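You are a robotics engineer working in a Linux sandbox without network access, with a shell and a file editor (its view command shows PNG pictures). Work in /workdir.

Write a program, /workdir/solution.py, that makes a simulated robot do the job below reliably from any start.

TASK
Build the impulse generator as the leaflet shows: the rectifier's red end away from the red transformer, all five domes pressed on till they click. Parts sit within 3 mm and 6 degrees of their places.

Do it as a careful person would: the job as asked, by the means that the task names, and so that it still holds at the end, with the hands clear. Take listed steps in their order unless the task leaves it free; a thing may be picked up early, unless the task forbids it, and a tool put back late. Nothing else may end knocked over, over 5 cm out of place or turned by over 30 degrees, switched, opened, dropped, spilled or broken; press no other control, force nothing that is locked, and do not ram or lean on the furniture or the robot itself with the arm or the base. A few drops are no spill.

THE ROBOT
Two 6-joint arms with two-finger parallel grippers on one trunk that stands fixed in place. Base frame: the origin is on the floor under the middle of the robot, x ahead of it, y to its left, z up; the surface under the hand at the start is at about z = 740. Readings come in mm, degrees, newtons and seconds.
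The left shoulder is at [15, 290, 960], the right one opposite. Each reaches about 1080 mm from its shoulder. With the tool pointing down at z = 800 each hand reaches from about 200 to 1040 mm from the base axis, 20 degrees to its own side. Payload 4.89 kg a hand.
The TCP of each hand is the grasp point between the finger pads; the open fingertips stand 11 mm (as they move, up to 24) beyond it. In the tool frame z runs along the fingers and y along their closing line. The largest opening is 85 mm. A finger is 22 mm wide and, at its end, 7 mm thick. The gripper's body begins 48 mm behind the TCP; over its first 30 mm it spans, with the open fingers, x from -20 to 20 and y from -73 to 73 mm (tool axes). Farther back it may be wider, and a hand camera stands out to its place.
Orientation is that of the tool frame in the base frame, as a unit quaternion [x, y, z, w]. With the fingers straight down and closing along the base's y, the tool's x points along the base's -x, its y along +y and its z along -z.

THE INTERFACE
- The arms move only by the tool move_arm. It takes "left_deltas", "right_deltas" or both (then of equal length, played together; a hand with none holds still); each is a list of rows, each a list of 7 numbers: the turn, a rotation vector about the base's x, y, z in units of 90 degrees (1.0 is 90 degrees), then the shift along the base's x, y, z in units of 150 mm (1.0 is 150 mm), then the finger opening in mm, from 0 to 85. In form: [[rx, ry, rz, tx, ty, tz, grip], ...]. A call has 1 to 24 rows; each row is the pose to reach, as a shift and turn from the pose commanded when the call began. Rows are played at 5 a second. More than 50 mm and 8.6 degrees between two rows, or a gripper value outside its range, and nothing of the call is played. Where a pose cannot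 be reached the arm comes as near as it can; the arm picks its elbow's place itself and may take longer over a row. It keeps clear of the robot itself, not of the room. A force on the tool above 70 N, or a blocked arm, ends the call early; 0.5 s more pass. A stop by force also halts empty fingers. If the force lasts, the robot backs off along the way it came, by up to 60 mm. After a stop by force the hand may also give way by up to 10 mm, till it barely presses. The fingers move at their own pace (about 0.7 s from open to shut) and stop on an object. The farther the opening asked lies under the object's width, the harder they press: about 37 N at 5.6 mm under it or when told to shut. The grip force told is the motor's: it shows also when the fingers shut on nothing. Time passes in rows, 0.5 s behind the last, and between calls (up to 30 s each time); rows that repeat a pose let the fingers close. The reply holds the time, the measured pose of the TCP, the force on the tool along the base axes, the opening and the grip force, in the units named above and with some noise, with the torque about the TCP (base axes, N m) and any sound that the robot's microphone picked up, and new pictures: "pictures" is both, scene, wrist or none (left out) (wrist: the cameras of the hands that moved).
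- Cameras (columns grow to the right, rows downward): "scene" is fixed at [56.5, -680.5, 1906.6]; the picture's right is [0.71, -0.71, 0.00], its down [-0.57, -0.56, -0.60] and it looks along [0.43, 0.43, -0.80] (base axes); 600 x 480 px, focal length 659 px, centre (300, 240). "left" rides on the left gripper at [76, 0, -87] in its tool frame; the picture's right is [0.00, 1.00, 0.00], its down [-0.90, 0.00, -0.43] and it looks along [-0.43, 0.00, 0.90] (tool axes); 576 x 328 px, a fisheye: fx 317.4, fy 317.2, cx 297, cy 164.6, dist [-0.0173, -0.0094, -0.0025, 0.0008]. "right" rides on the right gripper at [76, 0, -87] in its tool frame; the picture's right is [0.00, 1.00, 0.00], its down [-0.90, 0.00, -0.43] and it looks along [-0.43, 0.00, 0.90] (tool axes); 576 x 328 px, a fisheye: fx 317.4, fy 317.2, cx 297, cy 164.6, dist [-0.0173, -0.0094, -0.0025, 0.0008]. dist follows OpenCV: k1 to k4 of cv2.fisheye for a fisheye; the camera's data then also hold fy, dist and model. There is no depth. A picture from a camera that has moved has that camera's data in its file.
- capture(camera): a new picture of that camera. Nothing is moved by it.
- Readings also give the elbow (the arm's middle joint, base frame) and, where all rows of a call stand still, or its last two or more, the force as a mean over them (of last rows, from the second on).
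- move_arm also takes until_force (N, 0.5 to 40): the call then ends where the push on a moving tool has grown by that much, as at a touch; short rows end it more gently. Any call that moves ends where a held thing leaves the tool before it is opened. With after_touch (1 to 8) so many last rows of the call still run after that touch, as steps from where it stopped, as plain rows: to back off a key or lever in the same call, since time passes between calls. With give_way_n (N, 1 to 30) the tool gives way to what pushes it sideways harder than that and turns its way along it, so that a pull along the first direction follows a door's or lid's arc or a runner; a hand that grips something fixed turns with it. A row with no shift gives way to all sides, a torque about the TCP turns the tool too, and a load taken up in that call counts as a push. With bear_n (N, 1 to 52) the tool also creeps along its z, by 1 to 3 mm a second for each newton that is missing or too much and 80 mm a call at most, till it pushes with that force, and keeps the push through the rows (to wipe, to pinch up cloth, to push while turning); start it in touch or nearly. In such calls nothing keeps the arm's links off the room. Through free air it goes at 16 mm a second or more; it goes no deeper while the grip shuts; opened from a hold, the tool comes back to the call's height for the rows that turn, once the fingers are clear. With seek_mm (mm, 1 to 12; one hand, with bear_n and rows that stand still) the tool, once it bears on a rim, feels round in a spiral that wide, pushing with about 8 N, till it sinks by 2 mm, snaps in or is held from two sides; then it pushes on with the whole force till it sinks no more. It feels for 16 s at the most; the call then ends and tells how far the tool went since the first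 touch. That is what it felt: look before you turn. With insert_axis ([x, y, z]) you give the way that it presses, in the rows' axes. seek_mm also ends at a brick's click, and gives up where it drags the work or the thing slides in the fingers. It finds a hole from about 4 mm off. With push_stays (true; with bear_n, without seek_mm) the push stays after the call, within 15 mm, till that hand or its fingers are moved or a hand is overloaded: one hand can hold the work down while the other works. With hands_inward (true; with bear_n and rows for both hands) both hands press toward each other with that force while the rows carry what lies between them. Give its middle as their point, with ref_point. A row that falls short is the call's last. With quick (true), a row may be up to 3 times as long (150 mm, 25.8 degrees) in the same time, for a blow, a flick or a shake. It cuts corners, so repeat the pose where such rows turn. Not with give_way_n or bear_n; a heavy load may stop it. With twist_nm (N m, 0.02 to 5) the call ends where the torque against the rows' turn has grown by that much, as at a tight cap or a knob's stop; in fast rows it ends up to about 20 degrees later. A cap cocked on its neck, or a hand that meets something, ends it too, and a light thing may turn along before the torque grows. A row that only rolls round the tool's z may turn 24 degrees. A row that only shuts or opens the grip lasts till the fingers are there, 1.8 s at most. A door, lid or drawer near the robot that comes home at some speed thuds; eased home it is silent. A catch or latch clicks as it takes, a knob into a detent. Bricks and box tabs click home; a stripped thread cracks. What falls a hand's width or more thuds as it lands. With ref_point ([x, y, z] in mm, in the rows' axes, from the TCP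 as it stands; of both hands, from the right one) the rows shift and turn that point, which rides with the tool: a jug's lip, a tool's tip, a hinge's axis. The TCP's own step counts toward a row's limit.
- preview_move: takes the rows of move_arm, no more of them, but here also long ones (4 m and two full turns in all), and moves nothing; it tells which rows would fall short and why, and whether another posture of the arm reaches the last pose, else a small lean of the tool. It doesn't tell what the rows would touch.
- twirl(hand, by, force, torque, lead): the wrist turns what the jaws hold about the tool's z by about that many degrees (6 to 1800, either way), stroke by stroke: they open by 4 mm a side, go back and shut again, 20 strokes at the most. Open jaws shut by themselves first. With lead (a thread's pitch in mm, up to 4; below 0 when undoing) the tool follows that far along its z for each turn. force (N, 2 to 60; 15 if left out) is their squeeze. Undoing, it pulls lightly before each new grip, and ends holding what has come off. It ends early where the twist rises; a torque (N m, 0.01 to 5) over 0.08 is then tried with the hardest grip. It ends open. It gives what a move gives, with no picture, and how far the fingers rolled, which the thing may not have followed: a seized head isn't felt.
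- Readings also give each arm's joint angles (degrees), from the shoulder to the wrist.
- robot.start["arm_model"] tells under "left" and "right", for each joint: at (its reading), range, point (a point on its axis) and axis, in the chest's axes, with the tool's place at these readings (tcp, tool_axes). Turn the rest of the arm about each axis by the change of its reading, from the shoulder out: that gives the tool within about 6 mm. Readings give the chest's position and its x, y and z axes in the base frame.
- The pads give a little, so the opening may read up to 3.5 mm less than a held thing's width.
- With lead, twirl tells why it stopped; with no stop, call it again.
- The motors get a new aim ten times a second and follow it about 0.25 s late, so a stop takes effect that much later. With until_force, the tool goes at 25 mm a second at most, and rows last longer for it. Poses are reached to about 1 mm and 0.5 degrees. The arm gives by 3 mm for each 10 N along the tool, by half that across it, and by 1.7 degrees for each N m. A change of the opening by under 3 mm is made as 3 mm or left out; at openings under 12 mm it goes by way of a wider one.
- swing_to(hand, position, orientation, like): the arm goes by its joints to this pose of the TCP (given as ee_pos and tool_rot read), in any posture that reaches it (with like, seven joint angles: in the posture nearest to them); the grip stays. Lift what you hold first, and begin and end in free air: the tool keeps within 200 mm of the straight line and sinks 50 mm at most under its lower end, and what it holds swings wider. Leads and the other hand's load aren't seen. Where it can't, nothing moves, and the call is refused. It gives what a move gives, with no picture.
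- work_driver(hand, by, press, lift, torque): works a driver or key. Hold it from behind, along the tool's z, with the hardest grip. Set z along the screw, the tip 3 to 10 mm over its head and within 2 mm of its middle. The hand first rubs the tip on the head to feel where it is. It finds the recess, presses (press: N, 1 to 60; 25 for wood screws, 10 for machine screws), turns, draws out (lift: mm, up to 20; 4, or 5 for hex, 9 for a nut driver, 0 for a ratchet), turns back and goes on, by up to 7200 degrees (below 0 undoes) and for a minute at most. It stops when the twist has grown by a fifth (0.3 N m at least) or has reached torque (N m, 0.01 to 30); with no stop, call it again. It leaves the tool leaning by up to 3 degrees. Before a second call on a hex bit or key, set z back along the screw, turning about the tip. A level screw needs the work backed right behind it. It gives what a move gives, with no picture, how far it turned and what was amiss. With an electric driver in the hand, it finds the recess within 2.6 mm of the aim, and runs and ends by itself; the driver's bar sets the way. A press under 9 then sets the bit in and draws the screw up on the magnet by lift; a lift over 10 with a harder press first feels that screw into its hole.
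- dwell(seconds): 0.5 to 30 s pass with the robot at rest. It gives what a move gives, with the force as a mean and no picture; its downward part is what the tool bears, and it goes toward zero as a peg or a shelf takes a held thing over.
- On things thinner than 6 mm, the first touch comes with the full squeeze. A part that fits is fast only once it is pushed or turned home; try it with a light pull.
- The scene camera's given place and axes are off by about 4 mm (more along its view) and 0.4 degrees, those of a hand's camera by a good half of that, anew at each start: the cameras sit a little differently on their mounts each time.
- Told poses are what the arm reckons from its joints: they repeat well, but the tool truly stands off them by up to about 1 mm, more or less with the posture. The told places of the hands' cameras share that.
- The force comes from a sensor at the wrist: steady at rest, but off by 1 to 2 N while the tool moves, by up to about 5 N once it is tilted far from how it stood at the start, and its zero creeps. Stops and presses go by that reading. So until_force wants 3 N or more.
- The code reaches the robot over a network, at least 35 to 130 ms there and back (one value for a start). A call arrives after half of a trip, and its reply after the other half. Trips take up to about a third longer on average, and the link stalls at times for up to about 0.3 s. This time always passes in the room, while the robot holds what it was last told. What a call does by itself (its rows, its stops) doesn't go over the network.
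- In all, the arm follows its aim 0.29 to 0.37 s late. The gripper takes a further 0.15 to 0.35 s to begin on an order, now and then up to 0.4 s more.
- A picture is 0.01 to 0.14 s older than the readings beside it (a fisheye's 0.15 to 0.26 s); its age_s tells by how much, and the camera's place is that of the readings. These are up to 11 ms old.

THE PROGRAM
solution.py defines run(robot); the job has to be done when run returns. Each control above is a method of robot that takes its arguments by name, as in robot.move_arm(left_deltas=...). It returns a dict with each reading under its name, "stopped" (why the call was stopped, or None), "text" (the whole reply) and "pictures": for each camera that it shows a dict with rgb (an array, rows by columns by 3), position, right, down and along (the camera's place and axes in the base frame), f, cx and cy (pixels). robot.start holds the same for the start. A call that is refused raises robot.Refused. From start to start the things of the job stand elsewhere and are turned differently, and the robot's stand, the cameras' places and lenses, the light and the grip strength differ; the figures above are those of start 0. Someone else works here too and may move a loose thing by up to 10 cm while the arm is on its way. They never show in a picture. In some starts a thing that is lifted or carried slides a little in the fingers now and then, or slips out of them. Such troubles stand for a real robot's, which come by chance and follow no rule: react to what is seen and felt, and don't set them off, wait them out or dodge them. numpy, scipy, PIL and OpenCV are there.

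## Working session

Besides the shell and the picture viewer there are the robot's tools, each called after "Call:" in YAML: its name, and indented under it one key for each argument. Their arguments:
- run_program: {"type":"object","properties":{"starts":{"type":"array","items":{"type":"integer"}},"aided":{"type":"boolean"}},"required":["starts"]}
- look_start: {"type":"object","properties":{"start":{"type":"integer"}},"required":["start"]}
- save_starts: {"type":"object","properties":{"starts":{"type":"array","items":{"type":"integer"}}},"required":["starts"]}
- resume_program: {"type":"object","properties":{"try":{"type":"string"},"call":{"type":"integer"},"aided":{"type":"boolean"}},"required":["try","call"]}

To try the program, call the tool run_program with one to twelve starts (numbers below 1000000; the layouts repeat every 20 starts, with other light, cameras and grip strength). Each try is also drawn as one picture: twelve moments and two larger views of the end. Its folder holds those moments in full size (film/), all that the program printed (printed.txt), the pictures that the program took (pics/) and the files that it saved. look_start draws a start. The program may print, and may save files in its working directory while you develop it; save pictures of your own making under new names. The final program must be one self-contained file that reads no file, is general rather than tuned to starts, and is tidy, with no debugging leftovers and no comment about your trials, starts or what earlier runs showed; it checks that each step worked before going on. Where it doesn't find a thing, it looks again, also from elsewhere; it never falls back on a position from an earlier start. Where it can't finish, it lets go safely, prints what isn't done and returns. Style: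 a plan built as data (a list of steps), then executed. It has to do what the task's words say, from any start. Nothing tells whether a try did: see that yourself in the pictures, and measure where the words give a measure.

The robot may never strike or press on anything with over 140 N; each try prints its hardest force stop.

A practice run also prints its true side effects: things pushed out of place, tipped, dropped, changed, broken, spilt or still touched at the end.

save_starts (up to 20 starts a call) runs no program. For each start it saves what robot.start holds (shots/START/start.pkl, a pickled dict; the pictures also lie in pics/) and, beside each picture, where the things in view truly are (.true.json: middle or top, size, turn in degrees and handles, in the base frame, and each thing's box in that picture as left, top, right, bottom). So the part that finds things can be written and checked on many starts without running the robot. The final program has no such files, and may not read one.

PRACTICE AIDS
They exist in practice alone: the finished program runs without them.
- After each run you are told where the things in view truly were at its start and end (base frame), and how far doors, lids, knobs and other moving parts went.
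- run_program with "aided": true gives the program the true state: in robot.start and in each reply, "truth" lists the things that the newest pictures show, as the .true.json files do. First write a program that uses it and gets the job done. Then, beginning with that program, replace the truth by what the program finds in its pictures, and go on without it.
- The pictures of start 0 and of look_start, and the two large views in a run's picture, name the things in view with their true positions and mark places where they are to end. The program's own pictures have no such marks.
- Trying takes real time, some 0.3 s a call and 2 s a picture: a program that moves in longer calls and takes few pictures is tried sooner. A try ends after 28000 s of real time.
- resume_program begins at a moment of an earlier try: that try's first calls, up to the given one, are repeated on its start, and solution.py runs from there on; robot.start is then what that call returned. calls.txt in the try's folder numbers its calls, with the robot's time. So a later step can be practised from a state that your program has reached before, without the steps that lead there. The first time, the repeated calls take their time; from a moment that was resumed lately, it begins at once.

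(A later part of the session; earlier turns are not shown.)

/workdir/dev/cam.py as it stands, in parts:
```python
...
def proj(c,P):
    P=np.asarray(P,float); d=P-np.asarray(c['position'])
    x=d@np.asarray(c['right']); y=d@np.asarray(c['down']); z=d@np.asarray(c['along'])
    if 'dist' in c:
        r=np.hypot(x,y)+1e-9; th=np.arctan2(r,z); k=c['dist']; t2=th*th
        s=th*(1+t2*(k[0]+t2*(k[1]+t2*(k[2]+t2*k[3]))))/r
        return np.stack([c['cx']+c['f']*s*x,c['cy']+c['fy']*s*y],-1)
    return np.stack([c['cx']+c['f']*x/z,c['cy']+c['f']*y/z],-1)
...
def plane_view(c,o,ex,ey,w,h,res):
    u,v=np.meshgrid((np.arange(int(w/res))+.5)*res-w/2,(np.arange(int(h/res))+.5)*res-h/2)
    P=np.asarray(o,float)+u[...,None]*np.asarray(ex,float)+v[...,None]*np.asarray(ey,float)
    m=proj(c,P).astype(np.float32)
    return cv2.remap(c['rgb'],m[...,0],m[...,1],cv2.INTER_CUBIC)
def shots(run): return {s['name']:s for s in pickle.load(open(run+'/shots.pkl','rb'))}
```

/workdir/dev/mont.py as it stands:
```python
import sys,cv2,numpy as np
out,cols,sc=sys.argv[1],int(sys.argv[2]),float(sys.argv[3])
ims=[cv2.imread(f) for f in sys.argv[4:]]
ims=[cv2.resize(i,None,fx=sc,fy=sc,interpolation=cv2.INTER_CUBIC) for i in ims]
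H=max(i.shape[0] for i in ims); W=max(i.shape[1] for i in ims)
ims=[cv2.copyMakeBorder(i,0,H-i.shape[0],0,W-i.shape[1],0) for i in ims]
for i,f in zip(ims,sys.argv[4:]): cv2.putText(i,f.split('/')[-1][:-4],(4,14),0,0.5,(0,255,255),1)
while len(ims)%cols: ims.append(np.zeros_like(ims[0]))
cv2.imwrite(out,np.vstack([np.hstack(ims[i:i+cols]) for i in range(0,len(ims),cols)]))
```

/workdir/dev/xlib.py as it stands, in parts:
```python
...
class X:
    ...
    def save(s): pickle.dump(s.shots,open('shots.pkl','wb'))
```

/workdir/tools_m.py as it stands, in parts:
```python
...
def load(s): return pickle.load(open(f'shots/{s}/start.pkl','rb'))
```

Call:
run_program:
  starts: [4]

```text
start 4: the program ran to its end; ended at 84 s after 56 calls; force stops 0; side effects: none; picture: runs/004_start4/film.png
truly, at the start (base frame, mm): support insulator middle [812.0, 6.0, 787.0], turned -128.0 degrees; blue capacitor middle [672.0, 390.0, 787.0], turned 129.0 degrees; tail resistor middle [556.0, 209.0, 787.0], turned 38.0 degrees; yellow capacitor middle [576.0, 24.0, 787.0], turned 146.0 degrees; connecting cup middle [558.0, -54.0, 757.0], turned 99.0 degrees; connecting cup middle [542.0, 120.0, 757.0], turned -143.0 degrees; connecting cup middle [779.0, 223.0, 757.0], turned -13.0 degrees; connecting cup middle [563.0, 321.0, 757.0], turned 96.0 degrees; connecting cup middle [667.0, 248.0, 757.0], turned -36.0 degrees; rectifier stick middle [718.0, -160.0, 749.0], turned -8.0 degrees; green resistor middle [663.0, -326.0, 749.0], turned 178.0 degrees; spark gap tube middle [794.0, -246.0, 766.0], turned -90.0 degrees; orange resistor middle [692.0, -45.0, 763.0], turned 78.0 degrees; corona dome middle [803.0, -350.0, 752.0], turned -140.0 degrees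; corona dome middle [572.0, -196.0, 752.0], turned 110.0 degrees; corona dome middle [531.0, -295.0, 752.0], turned -161.0 degrees
truly, at the end (base frame, mm): support insulator middle [812.0, 6.0, 787.0], turned -128.0 degrees; blue capacitor middle [672.0, 390.0, 787.0], turned 129.0 degrees; tail resistor middle [556.0, 209.0, 787.0], turned 38.0 degrees; yellow capacitor middle [576.0, 24.0, 787.0], turned 146.0 degrees; connecting cup middle [558.0, -54.0, 757.0], turned 99.0 degrees; connecting cup middle [542.0, 120.0, 757.0], turned -143.0 degrees; connecting cup middle [779.0, 223.0, 757.0], turned -13.0 degrees; connecting cup middle [563.0, 321.0, 757.0], turned 96.0 degrees; connecting cup middle [667.0, 248.0, 757.0], turned -36.0 degrees; rectifier stick middle [718.0, -160.0, 749.0], turned -8.0 degrees; green resistor middle [663.0, -326.0, 749.0], turned 178.0 degrees; spark gap tube middle [794.0, -246.0, 766.0], turned -90.0 degrees; orange resistor middle [692.0, -45.0, 763.0], turned 78.0 degrees; corona dome middle [803.0, -350.0, 752.0], turned -140.0 degrees; corona dome middle [572.0, -196.0, 752.0], turned 110.0 degrees; corona dome middle [531.0, -295.0, 752.0], turned -161.0 degrees
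leaf0 [868. -85. 881.]
leaf1 [868.  60. 881.]
leaf2 [923. -90. 976.]
leaf3 [923.  50. 976.]
peg_a [669. -97. 824.]
peg_b [618. -97. 829.]
peg_c [ 638. -117.  829.]
stick_a [723. -45. 822.]
stick_b [672. -45. 827.]
cup_a [589. -54. 809.]
cup_b [565. -54. 817.]
cup_c [536. -76. 819.]
dome_a [ 603. -196.  804.]
dome_b [ 550. -196.  808.]
green [ 663. -319.  807.]
rect [ 718. -153.  807.]
spark [ 801. -246.  823.]
col_a [607.  24. 879.]
col_b [514.  24. 871.]
trafo [694. 112. 901.]
ins [757.   6. 899.]
tail [494. 209. 871.]
blue [610. 390. 871.]
```

```bash
cd /workdir; R=runs/004_start4; python3 -c "
import cv2
for i in range(4):
    im=cv2.imread(f'$R/x_leaf{i}.png')[::-1,::-1]; im=(im*1.5).clip(0,255).astype('uint8'); cv2.imwrite(f'pics/l{i}.png',im)
"; python3 dev/mont.py pics/m.png 2 1.6 pics/l3.png pics/l2.png pics/l1.png pics/l0.png
python3 - <<'E'
import cv2,numpy as np
R='runs/004_start4'
def m(names,out):
    ims=[]
    for n in names:
        i=cv2.imread(f'{R}/x_{n}.png')[45:285,177:417]; i=cv2.resize(i,None,fx=2,fy=2,interpolation=cv2.INTER_CUBIC); cv2.putText(i,n,(4,14),0,0.5,(0,255,255),1); ims.append(i)
    while len(ims)%4: ims.append(ims[0]*0)
    cv2.imwrite(out,np.vstack([np.hstack(ims[i:i+4]) for i in range(0,len(ims),4)]))
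m('peg_a peg_b peg_c cup_a cup_b cup_c dome_a dome_b'.split(),'pics/m2.png')
m('stick_a stick_b green rect spark col_a col_b trafo ins tail blue'.split(),'pics/m3.png')
E
```

```text
(no output)
```

View /workdir/pics/m.png

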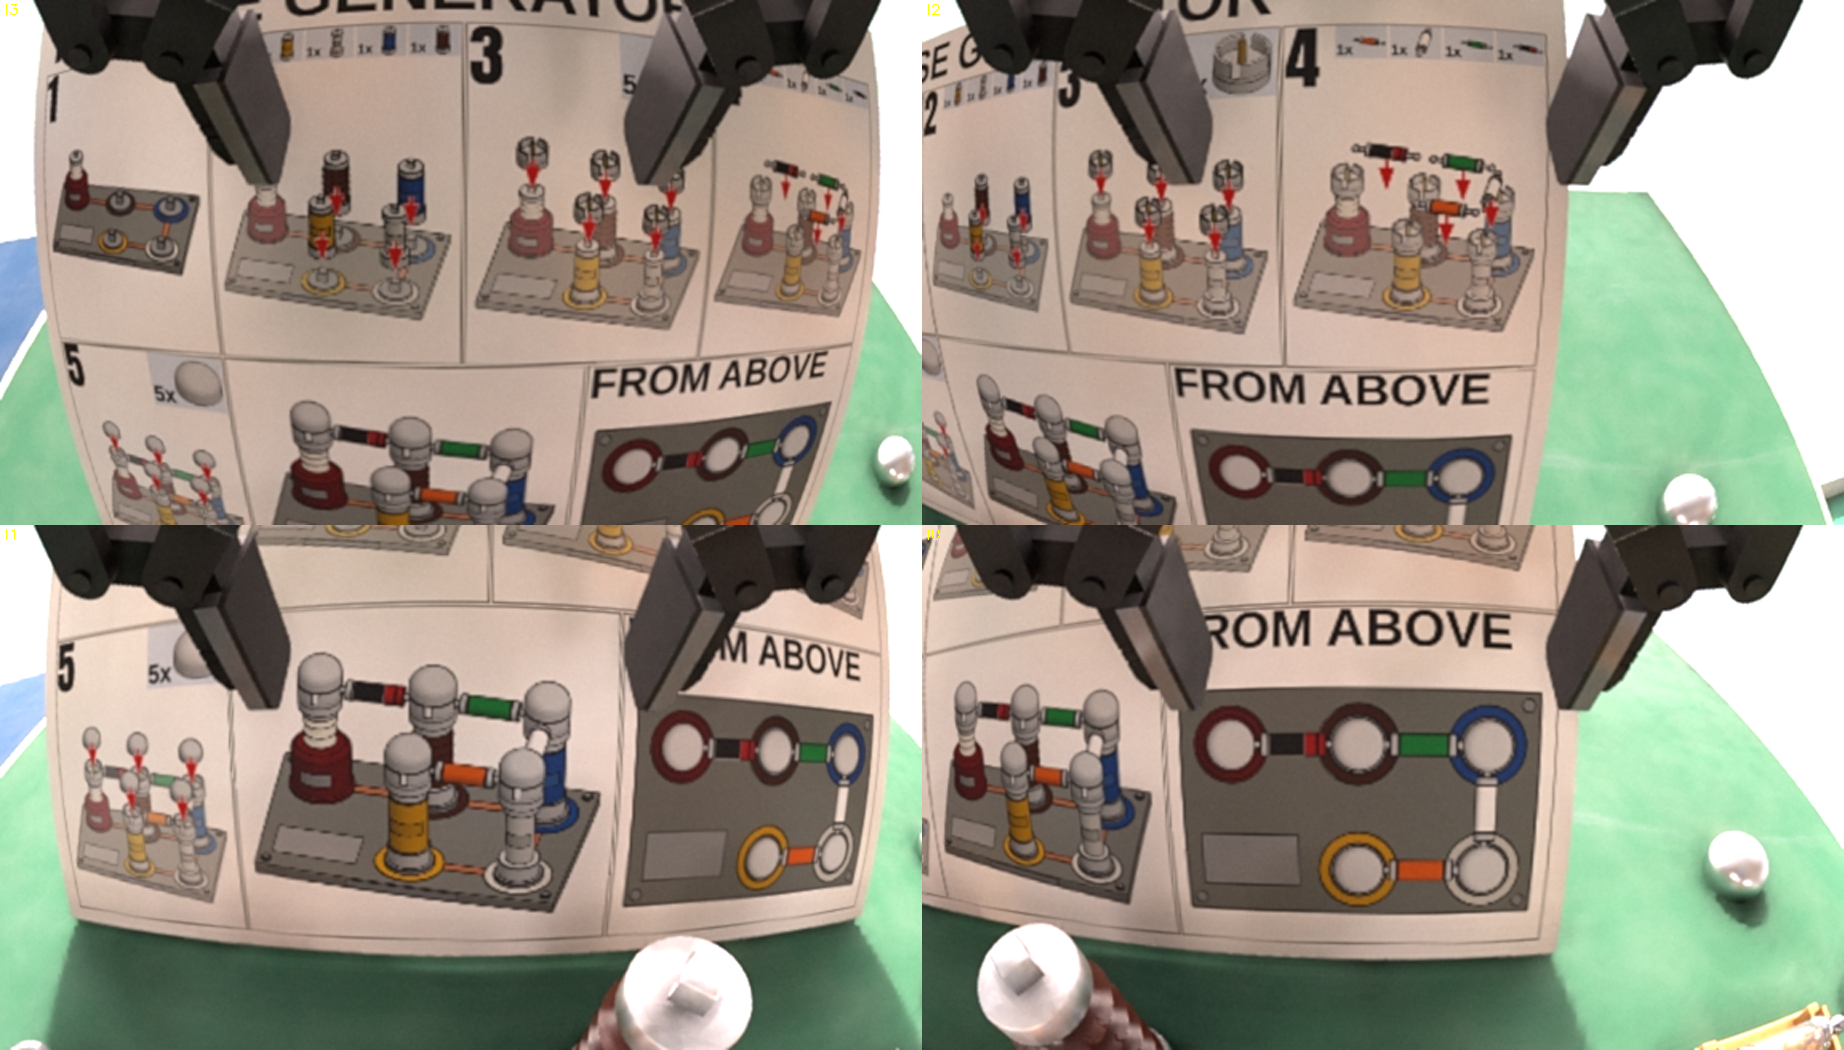

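View /workdir/pics/m2.png

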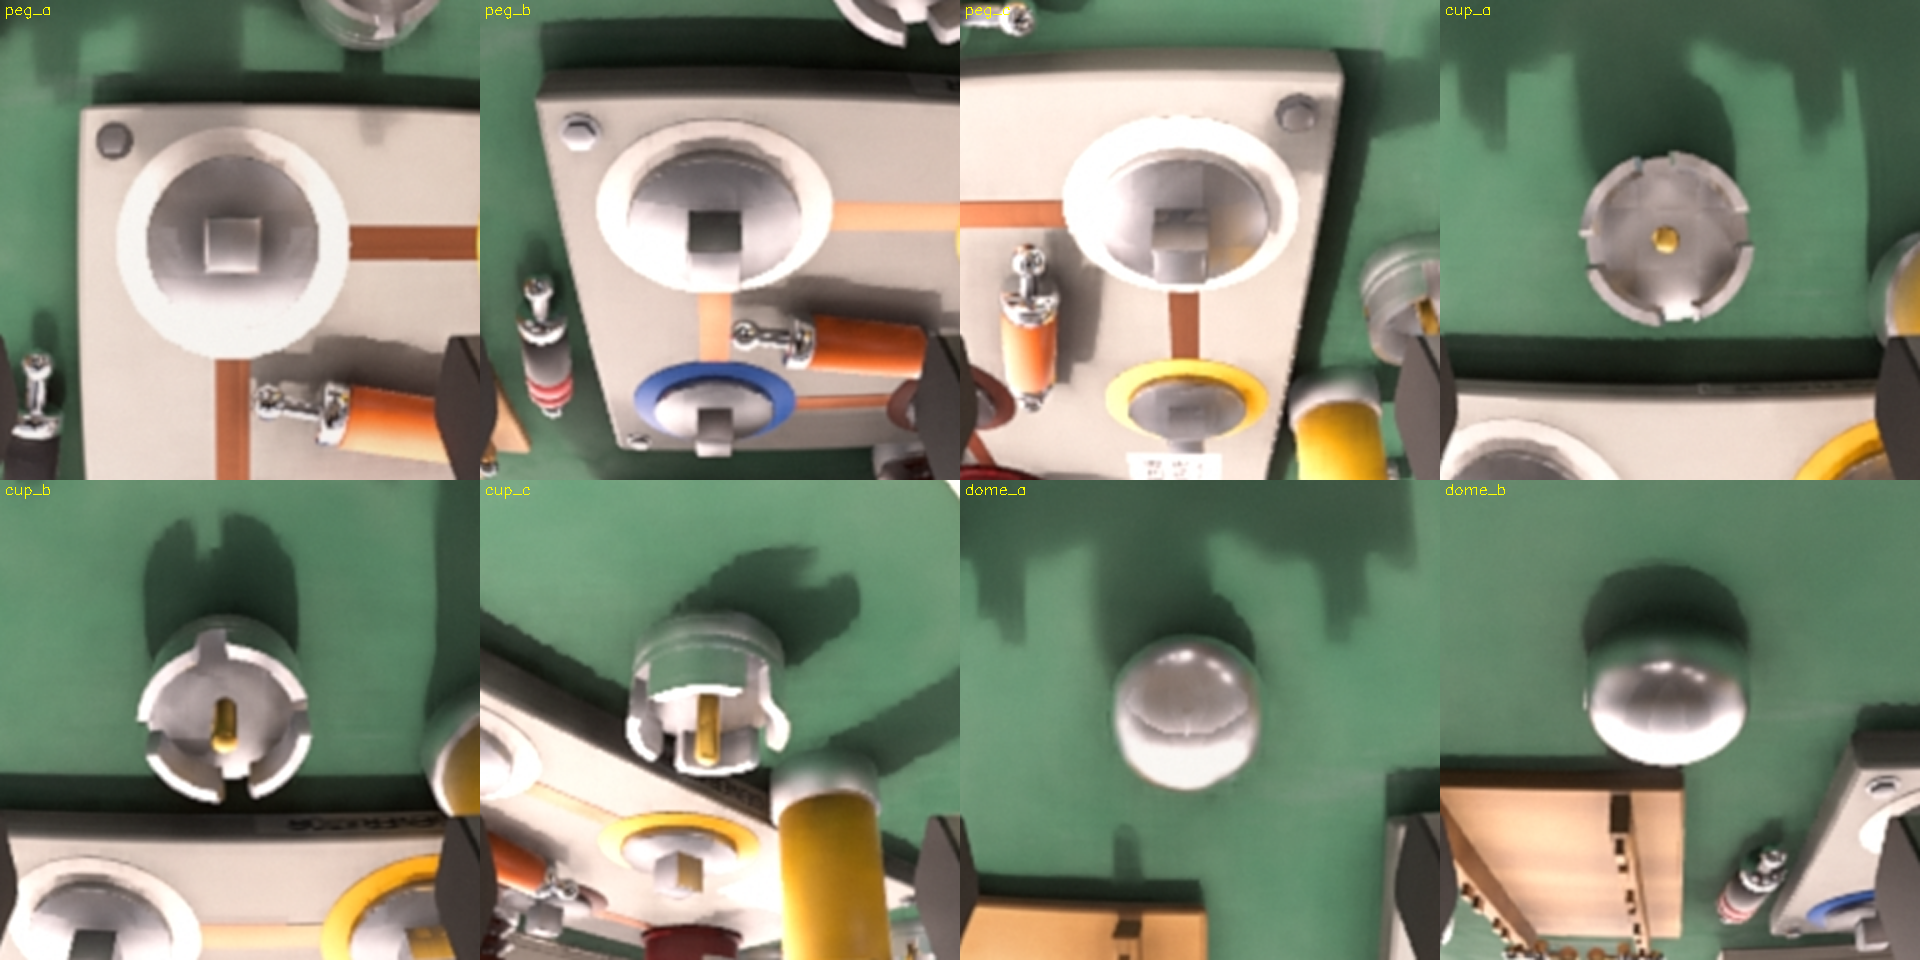

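View /workdir/pics/m3.png

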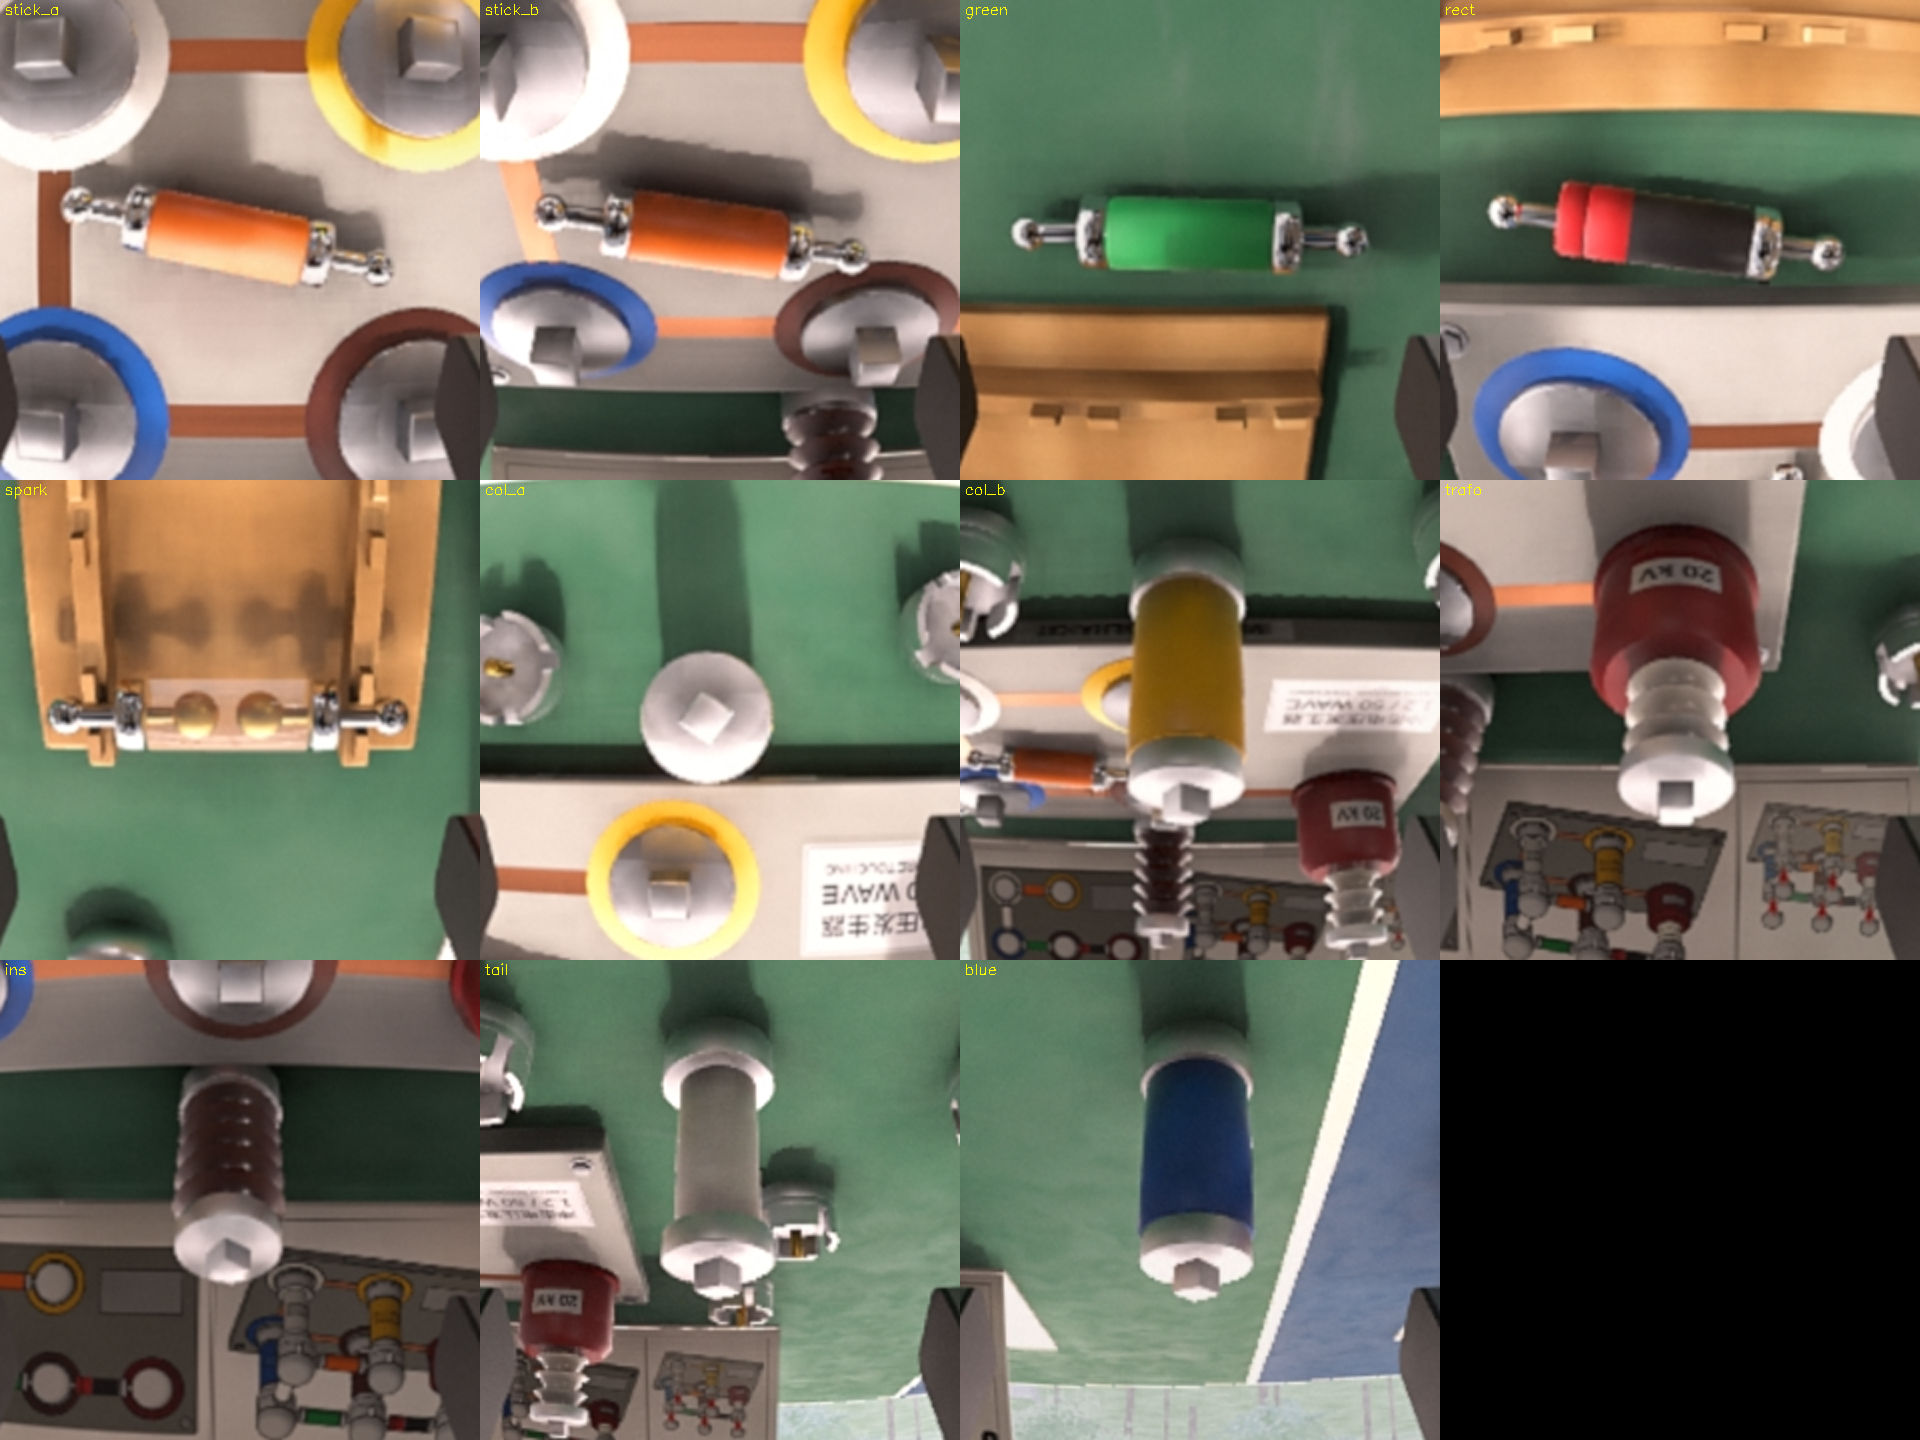

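```bash
cd /workdir; python3 -c "import torch" 2>&1 | tail -1; cat > dev/meas.py <<'E'
import sys; sys.path.insert(0,'dev')
from cam import *
from scipy.spatial.transform import Rotation as Rot
from scipy.optimize import least_squares
from scipy.ndimage import map_coordinates
def corr(c,m):
    c=dict(c); A=np.array([c['right'],c['down'],c['along']]).T
    u,_,vt=np.linalg.svd(A); A=u@vt
    c['position']=np.asarray(c['position'])+A@m[:3]; A=A@Rot.from_rotvec(m[3:6],degrees=True).as_matrix()
    c['right'],c['down'],c['along']=A.T; return c
def circ(cx,cy,z,r,n=60,a0=0,a1=360):
    a=np.radians(np.linspace(a0,a1,n,endpoint=False)); return np.c_[cx+r*np.cos(a),cy+r*np.sin(a),np.full(n,z)],np.c_[-np.sin(a),np.cos(a),0*a]
def seg(a,b,n=20):
    a,b=np.array(a,float),np.array(b,float); t=(np.arange(n)+.5)/n; return a+t[:,None]*(b-a),np.tile((b-a)/np.linalg.norm(b-a),(n,1))
def cat(L): return np.vstack([l[0] for l in L]),np.vstack([l[1] for l in L])
def place(PT,x,y,yaw):
    R=Rot.from_euler('z',yaw,degrees=True); return R.apply(PT[0])+[x,y,0],R.apply(PT[1])
def find(c,P,T,R,thr=6):
    u=proj(c,P); t=proj(c,P+T*.1)-u; t/=np.linalg.norm(t,axis=1,keepdims=True); n=np.c_[-t[:,1],t[:,0]]
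    s=np.arange(-R-.75,R+.76,.25); q=u[:,None]+s[None,:,None]*n[:,None]
    im=cv2.GaussianBlur(c['rgb'].astype(np.float32),(0,0),.6)
    v=np.stack([map_coordinates(im[...,k],[q[...,1],q[...,0]],order=3,mode='nearest') for k in range(3)],-1)
    g=np.linalg.norm(v[:,4:]-v[:,:-4],axis=2); s=s[2:-2]; i=g[:,1:-1].argmax(1)+1; k=np.arange(len(i))
    a,b,d=g[k,i-1],g[k,i],g[k,i+1]; off=s[i]+.25*.5*(a-d)/np.minimum(a-2*b+d,-1e-6)
    ok=(b>thr)&(b>=a)&(b>=d)&(u[:,0]>5)&(u[:,0]<570)&(u[:,1]>5)&(u[:,1]<322)&~((u[:,1]>205)&(abs(u[:,0]-297)>95))
    return u+off[:,None]*n,n,ok
def fit(pics,model,p0,mount=None,Rs=(6,4,2,1.5,1.5),thr=6):
    names=list(p0); p=np.array([p0[k] for k in names],float); free=mount is None
    if free: p=np.r_[p,np.zeros(6)]
    def get(p,c):
        cc=corr(c,p[-6:] if free else mount); return cc,model(dict(zip(names,p)),cc)
    for R in Rs:
        obs=[]
        for c in pics:
            cc,(P,T)=get(p,c); obs.append(find(cc,P,T,R,thr))
        def res(p):
            o=[]
            for c,(q,n,ok) in zip(pics,obs):
                cc,(P,T)=get(p,c); o.append((((proj(cc,P)-q)*n).sum(1))[ok])
            return np.concatenate(o)
        r=least_squares(res,p,loss='cauchy',f_scale=max(.3,R/6)); p=r.x
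    print({k:round(v,2) for k,v in zip(names,p.tolist())},p[len(names):].round(2),'med',np.median(abs(r.fun)).round(3),len(r.fun))
    return dict(zip(names,p)),p[-6:]
def draw(c,P,ctr,half=80,sc=5):
    u0=proj(c,ctr); M=np.array([[sc,0,sc*(half-u0[0])],[0,sc,sc*(half-u0[1])]])
    im=cv2.warpAffine(np.ascontiguousarray(c['rgb'][...,::-1]),M,(2*half*sc,2*half*sc),flags=cv2.INTER_CUBIC)
    if P is not None:
        for u in proj(c,P): cv2.circle(im,tuple(np.round((u-u0+half)*sc).astype(int).tolist()),1,(255,0,255),-1)
    return im
E
cat > dev/m1.py <<'E'
from meas import *
S=shots('runs/004_start4'); S0=shots('runs/003_start4')
pics=[S[k]['pic'] for k in 'peg_a peg_b peg_c stick_a stick_b rect col_a cup_b'.split()]+[S0['top']['pic'],S0['plate']['pic']]
def model(p,c):
    a=p['a']; L=[circ(x,y,p['z'],p['r']) for x,y in [(a/2,0),(a/2,-a),(-a/2,0),(-a/2,-a)]]
    return place(cat(L),p['x'],p['y'],p['yaw'])
p,m=fit(pics,model,dict(x=690,y=7.5,yaw=0,z=754.5,r=32,a=104))
np.save('dev/m4.npy',m)
s=S['peg_a']; R=Rot.from_quat(s['q']); c=s['pic']; 
for cc in (c,corr(c,m)): print(R.inv().apply(cc['position']-s['p']),R.inv().apply(cc['along']),R.inv().apply(cc['right']))
c=corr(S0['top']['pic'],m)
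im=plane_view(c,[p['x'],p['y'],754],[0,-1,0],[-1,0,0],340,220,.2).copy()
for k in range(-160,161,10):
    cv2.line(im,(int(850+k*5),0),(int(850+k*5),15 if k%50 else 40),(255,0,0),1)
    cv2.line(im,(0,int(550+k*5)),(15 if k%50 else 40,int(550+k*5)),(255,0,0),1)
cv2.imwrite('pics/m.png',im[...,::-1])
E
python3 dev/m1.py
```

```text
ModuleNotFoundError: No module named 'torch'
{'x': 692.71, 'y': 9.8, 'yaw': 0.02, 'z': 754.57, 'r': 32.95, 'a': 104.86} [ 1.83  1.38  2.36 -0.07  0.17 -0.  ] med 0.234 1580
[ 76.96345771   0.9        -86.27614763] [-0.43245475  0.0043      0.90161062] [ 0.00390177  1.         -0.0029251 ]
[ 74.70641619   2.74580301 -84.74665995] [-0.43356413  0.00731432  0.90109303] [ 0.00523762  0.99997062 -0.00559682]
```

View /workdir/pics/m.png

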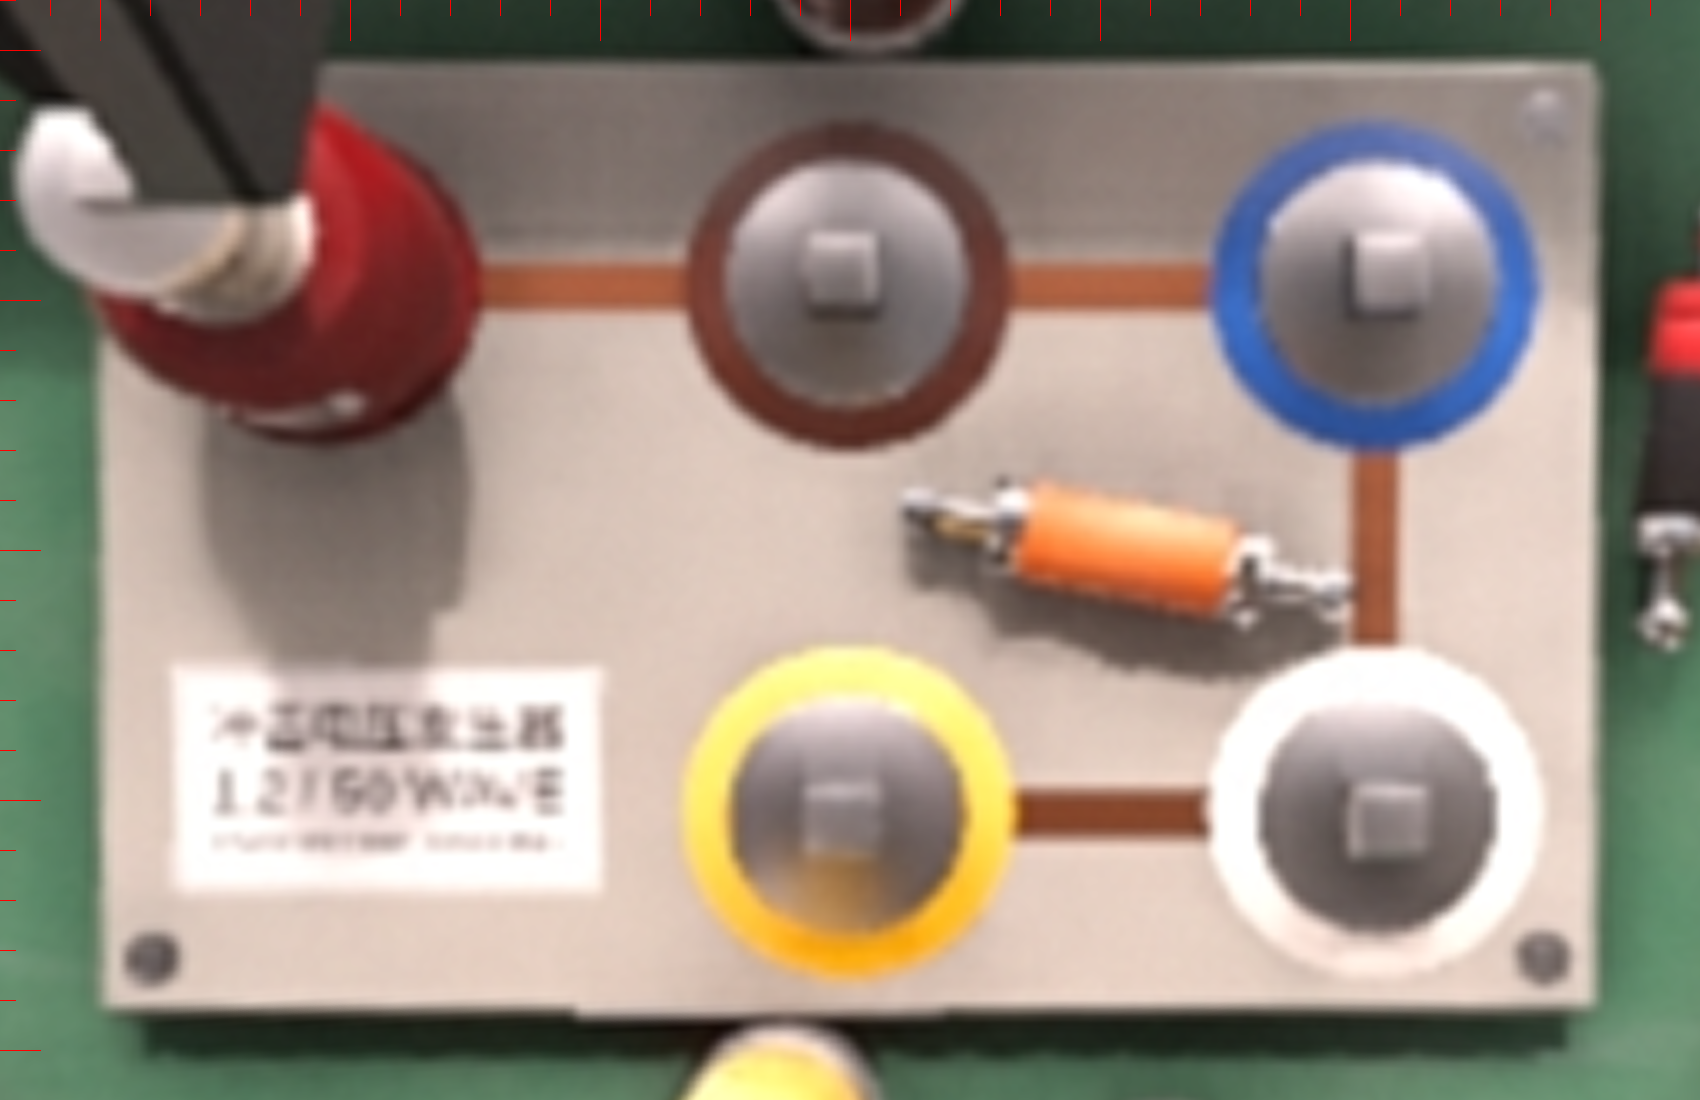

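```bash
cd /workdir; cat > dev/m2.py <<'E'
from meas import *
S=shots('runs/004_start4'); m=np.load('dev/m4.npy')
def sq(h,z,n=12): return [seg((h,-h,z),(h,h,z),n),seg((h,h,z),(-h,h,z),n),seg((-h,h,z),(-h,-h,z),n),seg((-h,-h,z),(h,-h,z),n)]
def near(c,x,y,r,z,half=75,n=30):
    a=np.degrees(np.arctan2(c['position'][1]-y,c['position'][0]-x)); return circ(x,y,z,r,n,a-half,a+half)
def sil(c,x,y,r,z0,z1,n=20):
    d=c['position'][:2]-[x,y]; a=np.arctan2(d[1],d[0]); b=np.arccos(min(1,r/np.linalg.norm(d)))
    return [seg((x+r*np.cos(t),y+r*np.sin(t),z0),(x+r*np.cos(t),y+r*np.sin(t),z1),n) for t in(a+b,a-b)]
out=[]
def run(keys,model,p0,ctr,Rs=(3,2,1.5,1.5),show=None):
    pics=[S[k]['pic'] for k in keys.split()]
    p,_=fit(pics,model,p0,m,Rs,4)
    for k in (show or keys).split():
        c=corr(S[k]['pic'],m); out.append(draw(c,model(p,c)[0],ctr,60,4))
wx,wy=692.71-52.45,9.8-104.9
run('peg_a peg_b peg_c',lambda p,c:place(cat([circ(0,0,p['zd'],p['rd'])]+sq(p['h'],p['zp'])),wx,wy,0),dict(zd=758,rd=24,h=7,zp=770),[wx,wy,762],show='peg_b peg_c')
def col(p,c):
    x,y=p['x'],p['y']
    return cat([circ(x,y,p['zt'],p['rt']),place(cat(sq(p['h'],834)),x,y,p['yaw'])]+([near(c,x,y,p['rf'],p['zf']),near(c,x,y,p['rt'],p['zc'])]+sil(c,x,y,p['rb'],765,810)+sil(c,x,y,p['rf'],741,754,5) if c['position'][0]<520 else []))
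run('col_a col_b',col,dict(x=576,y=24,zt=824,rt=18,h=5,yaw=146,rf=20,zf=756,zc=816,rb=17.5),[576,24,795],(4,3,2,1.5))
def cup(p,c):
    L=[]
    for k in range(4):
        L+=[circ(0,0,p['z'],p['ro'],14,90*k+16,90*k+76),circ(0,0,p['z'],p['ri'],14,90*k+18,90*k+74)]
        for s in(-1,1):
            L.append(place(seg((p['ri']-.3,s*p['w'],p['z']),(p['ro']-.7,s*p['w'],p['z']),4),0,0,90*k))
    return place(cat(L),p['x'],p['y'],p['yaw'])
run('cup_a cup_b cup_c',cup,dict(x=558,y=-54,yaw=99,z=772,ro=21,ri=18.5,w=4),[558,-54,762])
def dome(p,c):
    P=[];T=[];d=c['position']-[p['x'],p['y'],p['zc']]; sc=np.array([p['r'],p['r'],p['h']]); e=d/sc; D=np.linalg.norm(e); e/=D
    a=np.cross(e,[0,1,0]); a/=np.linalg.norm(a); b=np.cross(e,a); t=np.radians(np.arange(0,360,5))[:,None]
    return ([p['x'],p['y'],p['zc']]+sc*(e/D+np.sqrt(1-1/D**2)*(a*np.cos(t)+b*np.sin(t)))),sc*(-a*np.sin(t)+b*np.cos(t))/20
for k in('dome_a','dome_b'):
    c=corr(S[k]['pic'],m); out.append(draw(c,np.vstack([dome(dict(x=572,y=-196,zc=750,r=21,h=14),c)[0],circ(572,-196,740,21)[0],circ(572,-196,750,21)[0]]),[572,-196,752],60,4))
tx,ty=692.71+52.45,9.8+104.9
c=corr(S['trafo']['pic'],m)
out.append(draw(c,cat([near(c,tx,ty,31,754),near(c,tx,ty,31,797),circ(tx,ty,842,18),place(cat(sq(5,852)),tx,ty,0)])[0],[tx,ty,805],80,3))
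for k,ctr,yaw in(('green',[663,-326,749],178),('rect',[718,-160,749],-8)):
    c=corr(S[k]['pic'],m); e=np.array([np.cos(np.radians(yaw)),np.sin(np.radians(yaw)),0])
    im=plane_view(c,ctr,e,np.cross([0,0,-1],e),120,60,.25)[...,::-1].copy()
    for t in range(-50,51,10): cv2.line(im,(240+4*t,0),(240+4*t,60),(255,0,255),1)
    for t in range(-20,21,10): cv2.line(im,(0,120+4*t),(30,120+4*t),(255,0,255),1)
    if k=='green': im0=im
out.append(np.vstack([im0,im]))
while len(out)%4: out.append(out[0]*0)
cv2.imwrite('pics/m.png',np.vstack([np.hstack(out[i:i+4]) for i in range(0,len(out),4)]))
E
python3 dev/m2.py
```

```text
{'zd': 758.57, 'rd': 24.13, 'h': 6.96, 'zp': 769.87} [] med 0.304 232
{'x': 576.24, 'y': 23.82, 'zt': 824.53, 'rt': 16.94, 'h': 4.74, 'yaw': 141.79, 'rf': 19.95, 'zf': 759.78, 'zc': 815.4, 'rb': 17.76} [] med 0.284 306
{'x': 558.18, 'y': -53.69, 'yaw': 96.78, 'z': 771.53, 'ro': 20.28, 'ri': 17.87, 'w': 4.02} [] med 0.477 242
```

View /workdir/pics/m.png

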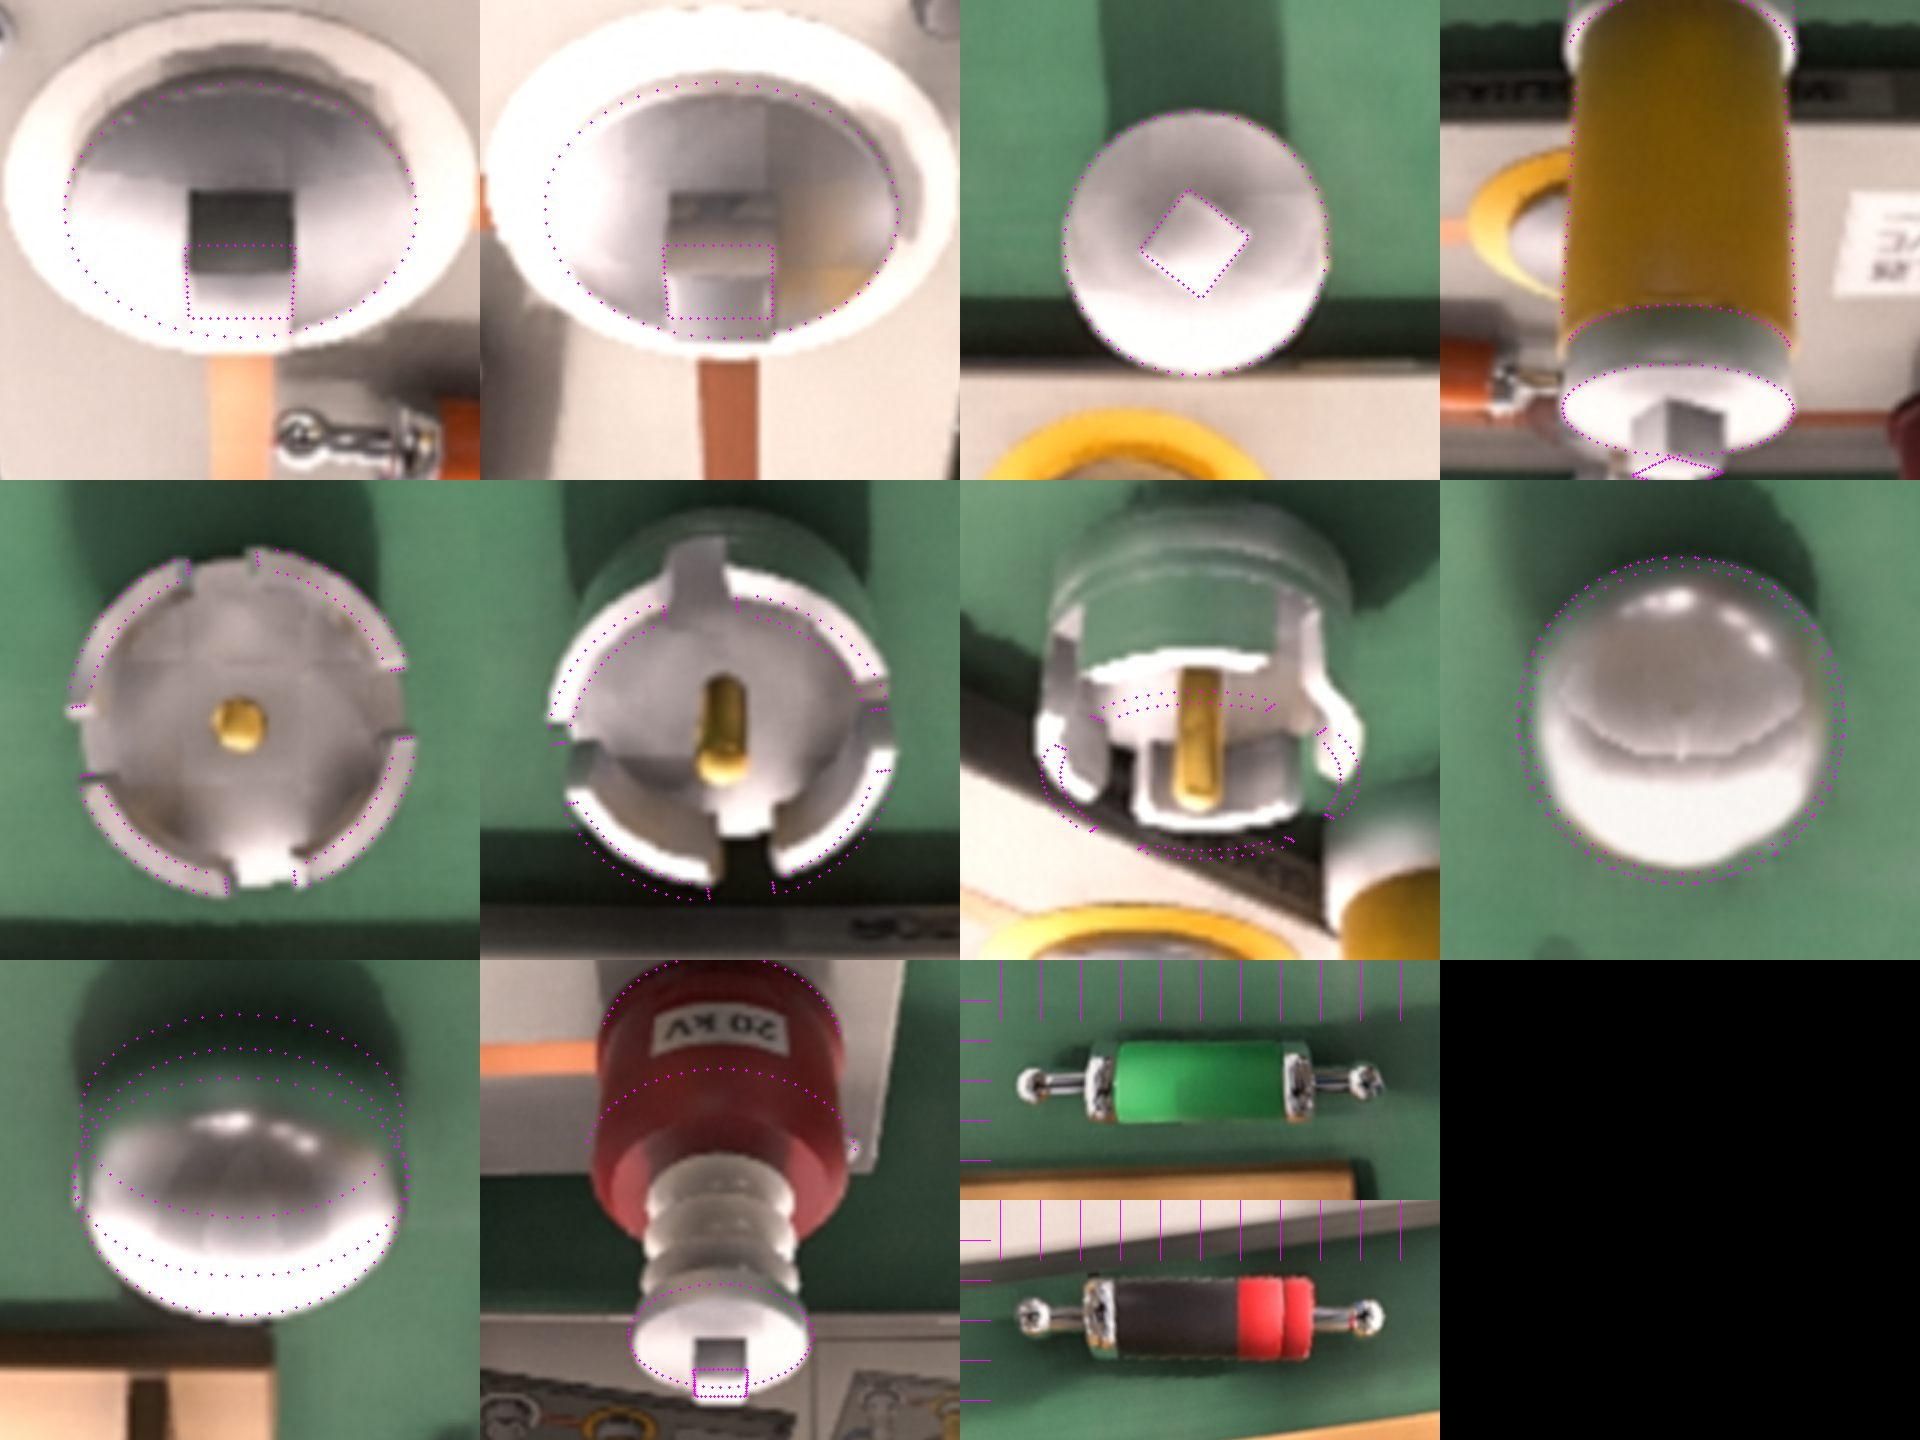

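```bash
cd /workdir; python3 - <<'E'
s=open('dev/m2.py').read()
s=s[:s.index("wx,wy=")]
s+='''
wx,wy=692.71-52.45,9.8-104.9
run('peg_a peg_b peg_c',lambda p,c:place(cat([circ(0,0,p['zd'],p['rd'])]+sq(p['h'],p['zp'])),wx,wy,0),dict(zd=758,rd=24,h=7,zp=774),[wx,wy,762],show='peg_b')
def cup(p,c):
    L=[]
    for k in range(4):
        L+=[circ(0,0,p['z'],p['ro'],14,90*k+16,90*k+76),circ(0,0,p['z'],p['ri'],14,90*k+18,90*k+74)]
        for s in(-1,1):
            L.append(place(seg((p['ri']-.3,s*p['w'],p['z']),(p['ro']-.7,s*p['w'],p['z']),4),0,0,90*k))
    return place(cat(L),p['x'],p['y'],p['yaw'])
run('cup_a cup_b cup_c',cup,dict(x=558,y=-54,yaw=99,z=766,ro=21,ri=18,w=4),[558,-54,757])
for k in ('cup_b','cup_c'):
    c=corr(S[k]['pic'],m); x,y=558.2,-53.7
    out.append(draw(c,cat([near(c,x,y,21,z,90) for z in(740,748,752)]+[circ(x,y,752,3,12),circ(x,y,771,3,12)])[0],[x,y,757],50,5)[10:490,10:490])
tx,ty=692.71+52.45,9.8+104.9
run('trafo col_b',lambda p,c:cat([circ(tx,ty,p['z'],p['r']),place(cat(sq(5,p['z']+10)),tx,ty,0),near(c,tx,ty,p['rb'],754.3)]),dict(z=843,r=17,rb=31),[tx,ty,825],show='trafo')
def colm(x,y,yaw):
    return lambda p,c: cat([circ(p['x'],p['y'],p['zt'],p['rt']),place(cat(sq(p['h'],834)),p['x'],p['y'],p['yaw']),near(c,p['x'],p['y'],20,p['zf']),near(c,p['x'],p['y'],p['rt'],p['zc'])]+sil(c,p['x'],p['y'],p['rb'],765,810))
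for k,x,y,yaw,rb in(('ins',812,6,-128,18),):
    c=corr(S[k]['pic'],m); out.append(draw(c,colm(0,0,0)(dict(x=x,y=y,zt=824,rt=17,h=5,yaw=yaw,zf=760,zc=816,rb=rb),c)[0],[x,y,795],60,4))
for k,x,y,yaw,rb in(('tail',556,209,38,13),):
    c=S[k]['pic']; out.append(draw(c,colm(0,0,0)(dict(x=x,y=y,zt=824,rt=17,h=5,yaw=yaw,zf=760,zc=816,rb=rb),c)[0],[x,y,795],80,3))
c=corr(S['spark']['pic'],m); e=np.array([0,-1.,0])
im=plane_view(c,[794,-246,766],e,np.cross([0,0,-1],e),120,120,.25)[...,::-1].copy()
for t in range(-50,51,10): cv2.line(im,(240+4*t,120),(240+4*t,190),(255,0,255),1); cv2.line(im,(0,240+4*t),(30,240+4*t),(255,0,255),1)
out.append(im)
c=corr(shots('runs/003_start4')['top']['pic'],m)
im=plane_view(c,[730,-240,746],[0,-1,0],[-1,0,0],240,240,.5)[...,::-1].copy()
for t in range(-110,111,10): cv2.line(im,(240+2*t,0),(240+2*t,20 if t%50 else 40),(255,0,255),1); cv2.line(im,(0,240+2*t),(20 if t%50 else 40,240+2*t),(255,0,255),1)
out.append(im)
while len(out)%4: out.append(out[0]*0)
cv2.imwrite('pics/m.png',np.vstack([np.hstack(out[i:i+4]) for i in range(0,len(out),4)]))
'''
open('dev/m3.py','w').write(s)
E
python3 dev/m3.py
```

```text
{'zd': 758.57, 'rd': 24.13, 'h': 6.68, 'zp': 774.55} [] med 0.353 239
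{'x': 558.29, 'y': -53.75, 'yaw': 98.59, 'z': 766.12, 'ro': 21.12, 'ri': 17.89, 'w': 4.65} [] med 0.265 408
{'z': 844.44, 'r': 16.94, 'rb': 32.0} [] med 0.276 247
```

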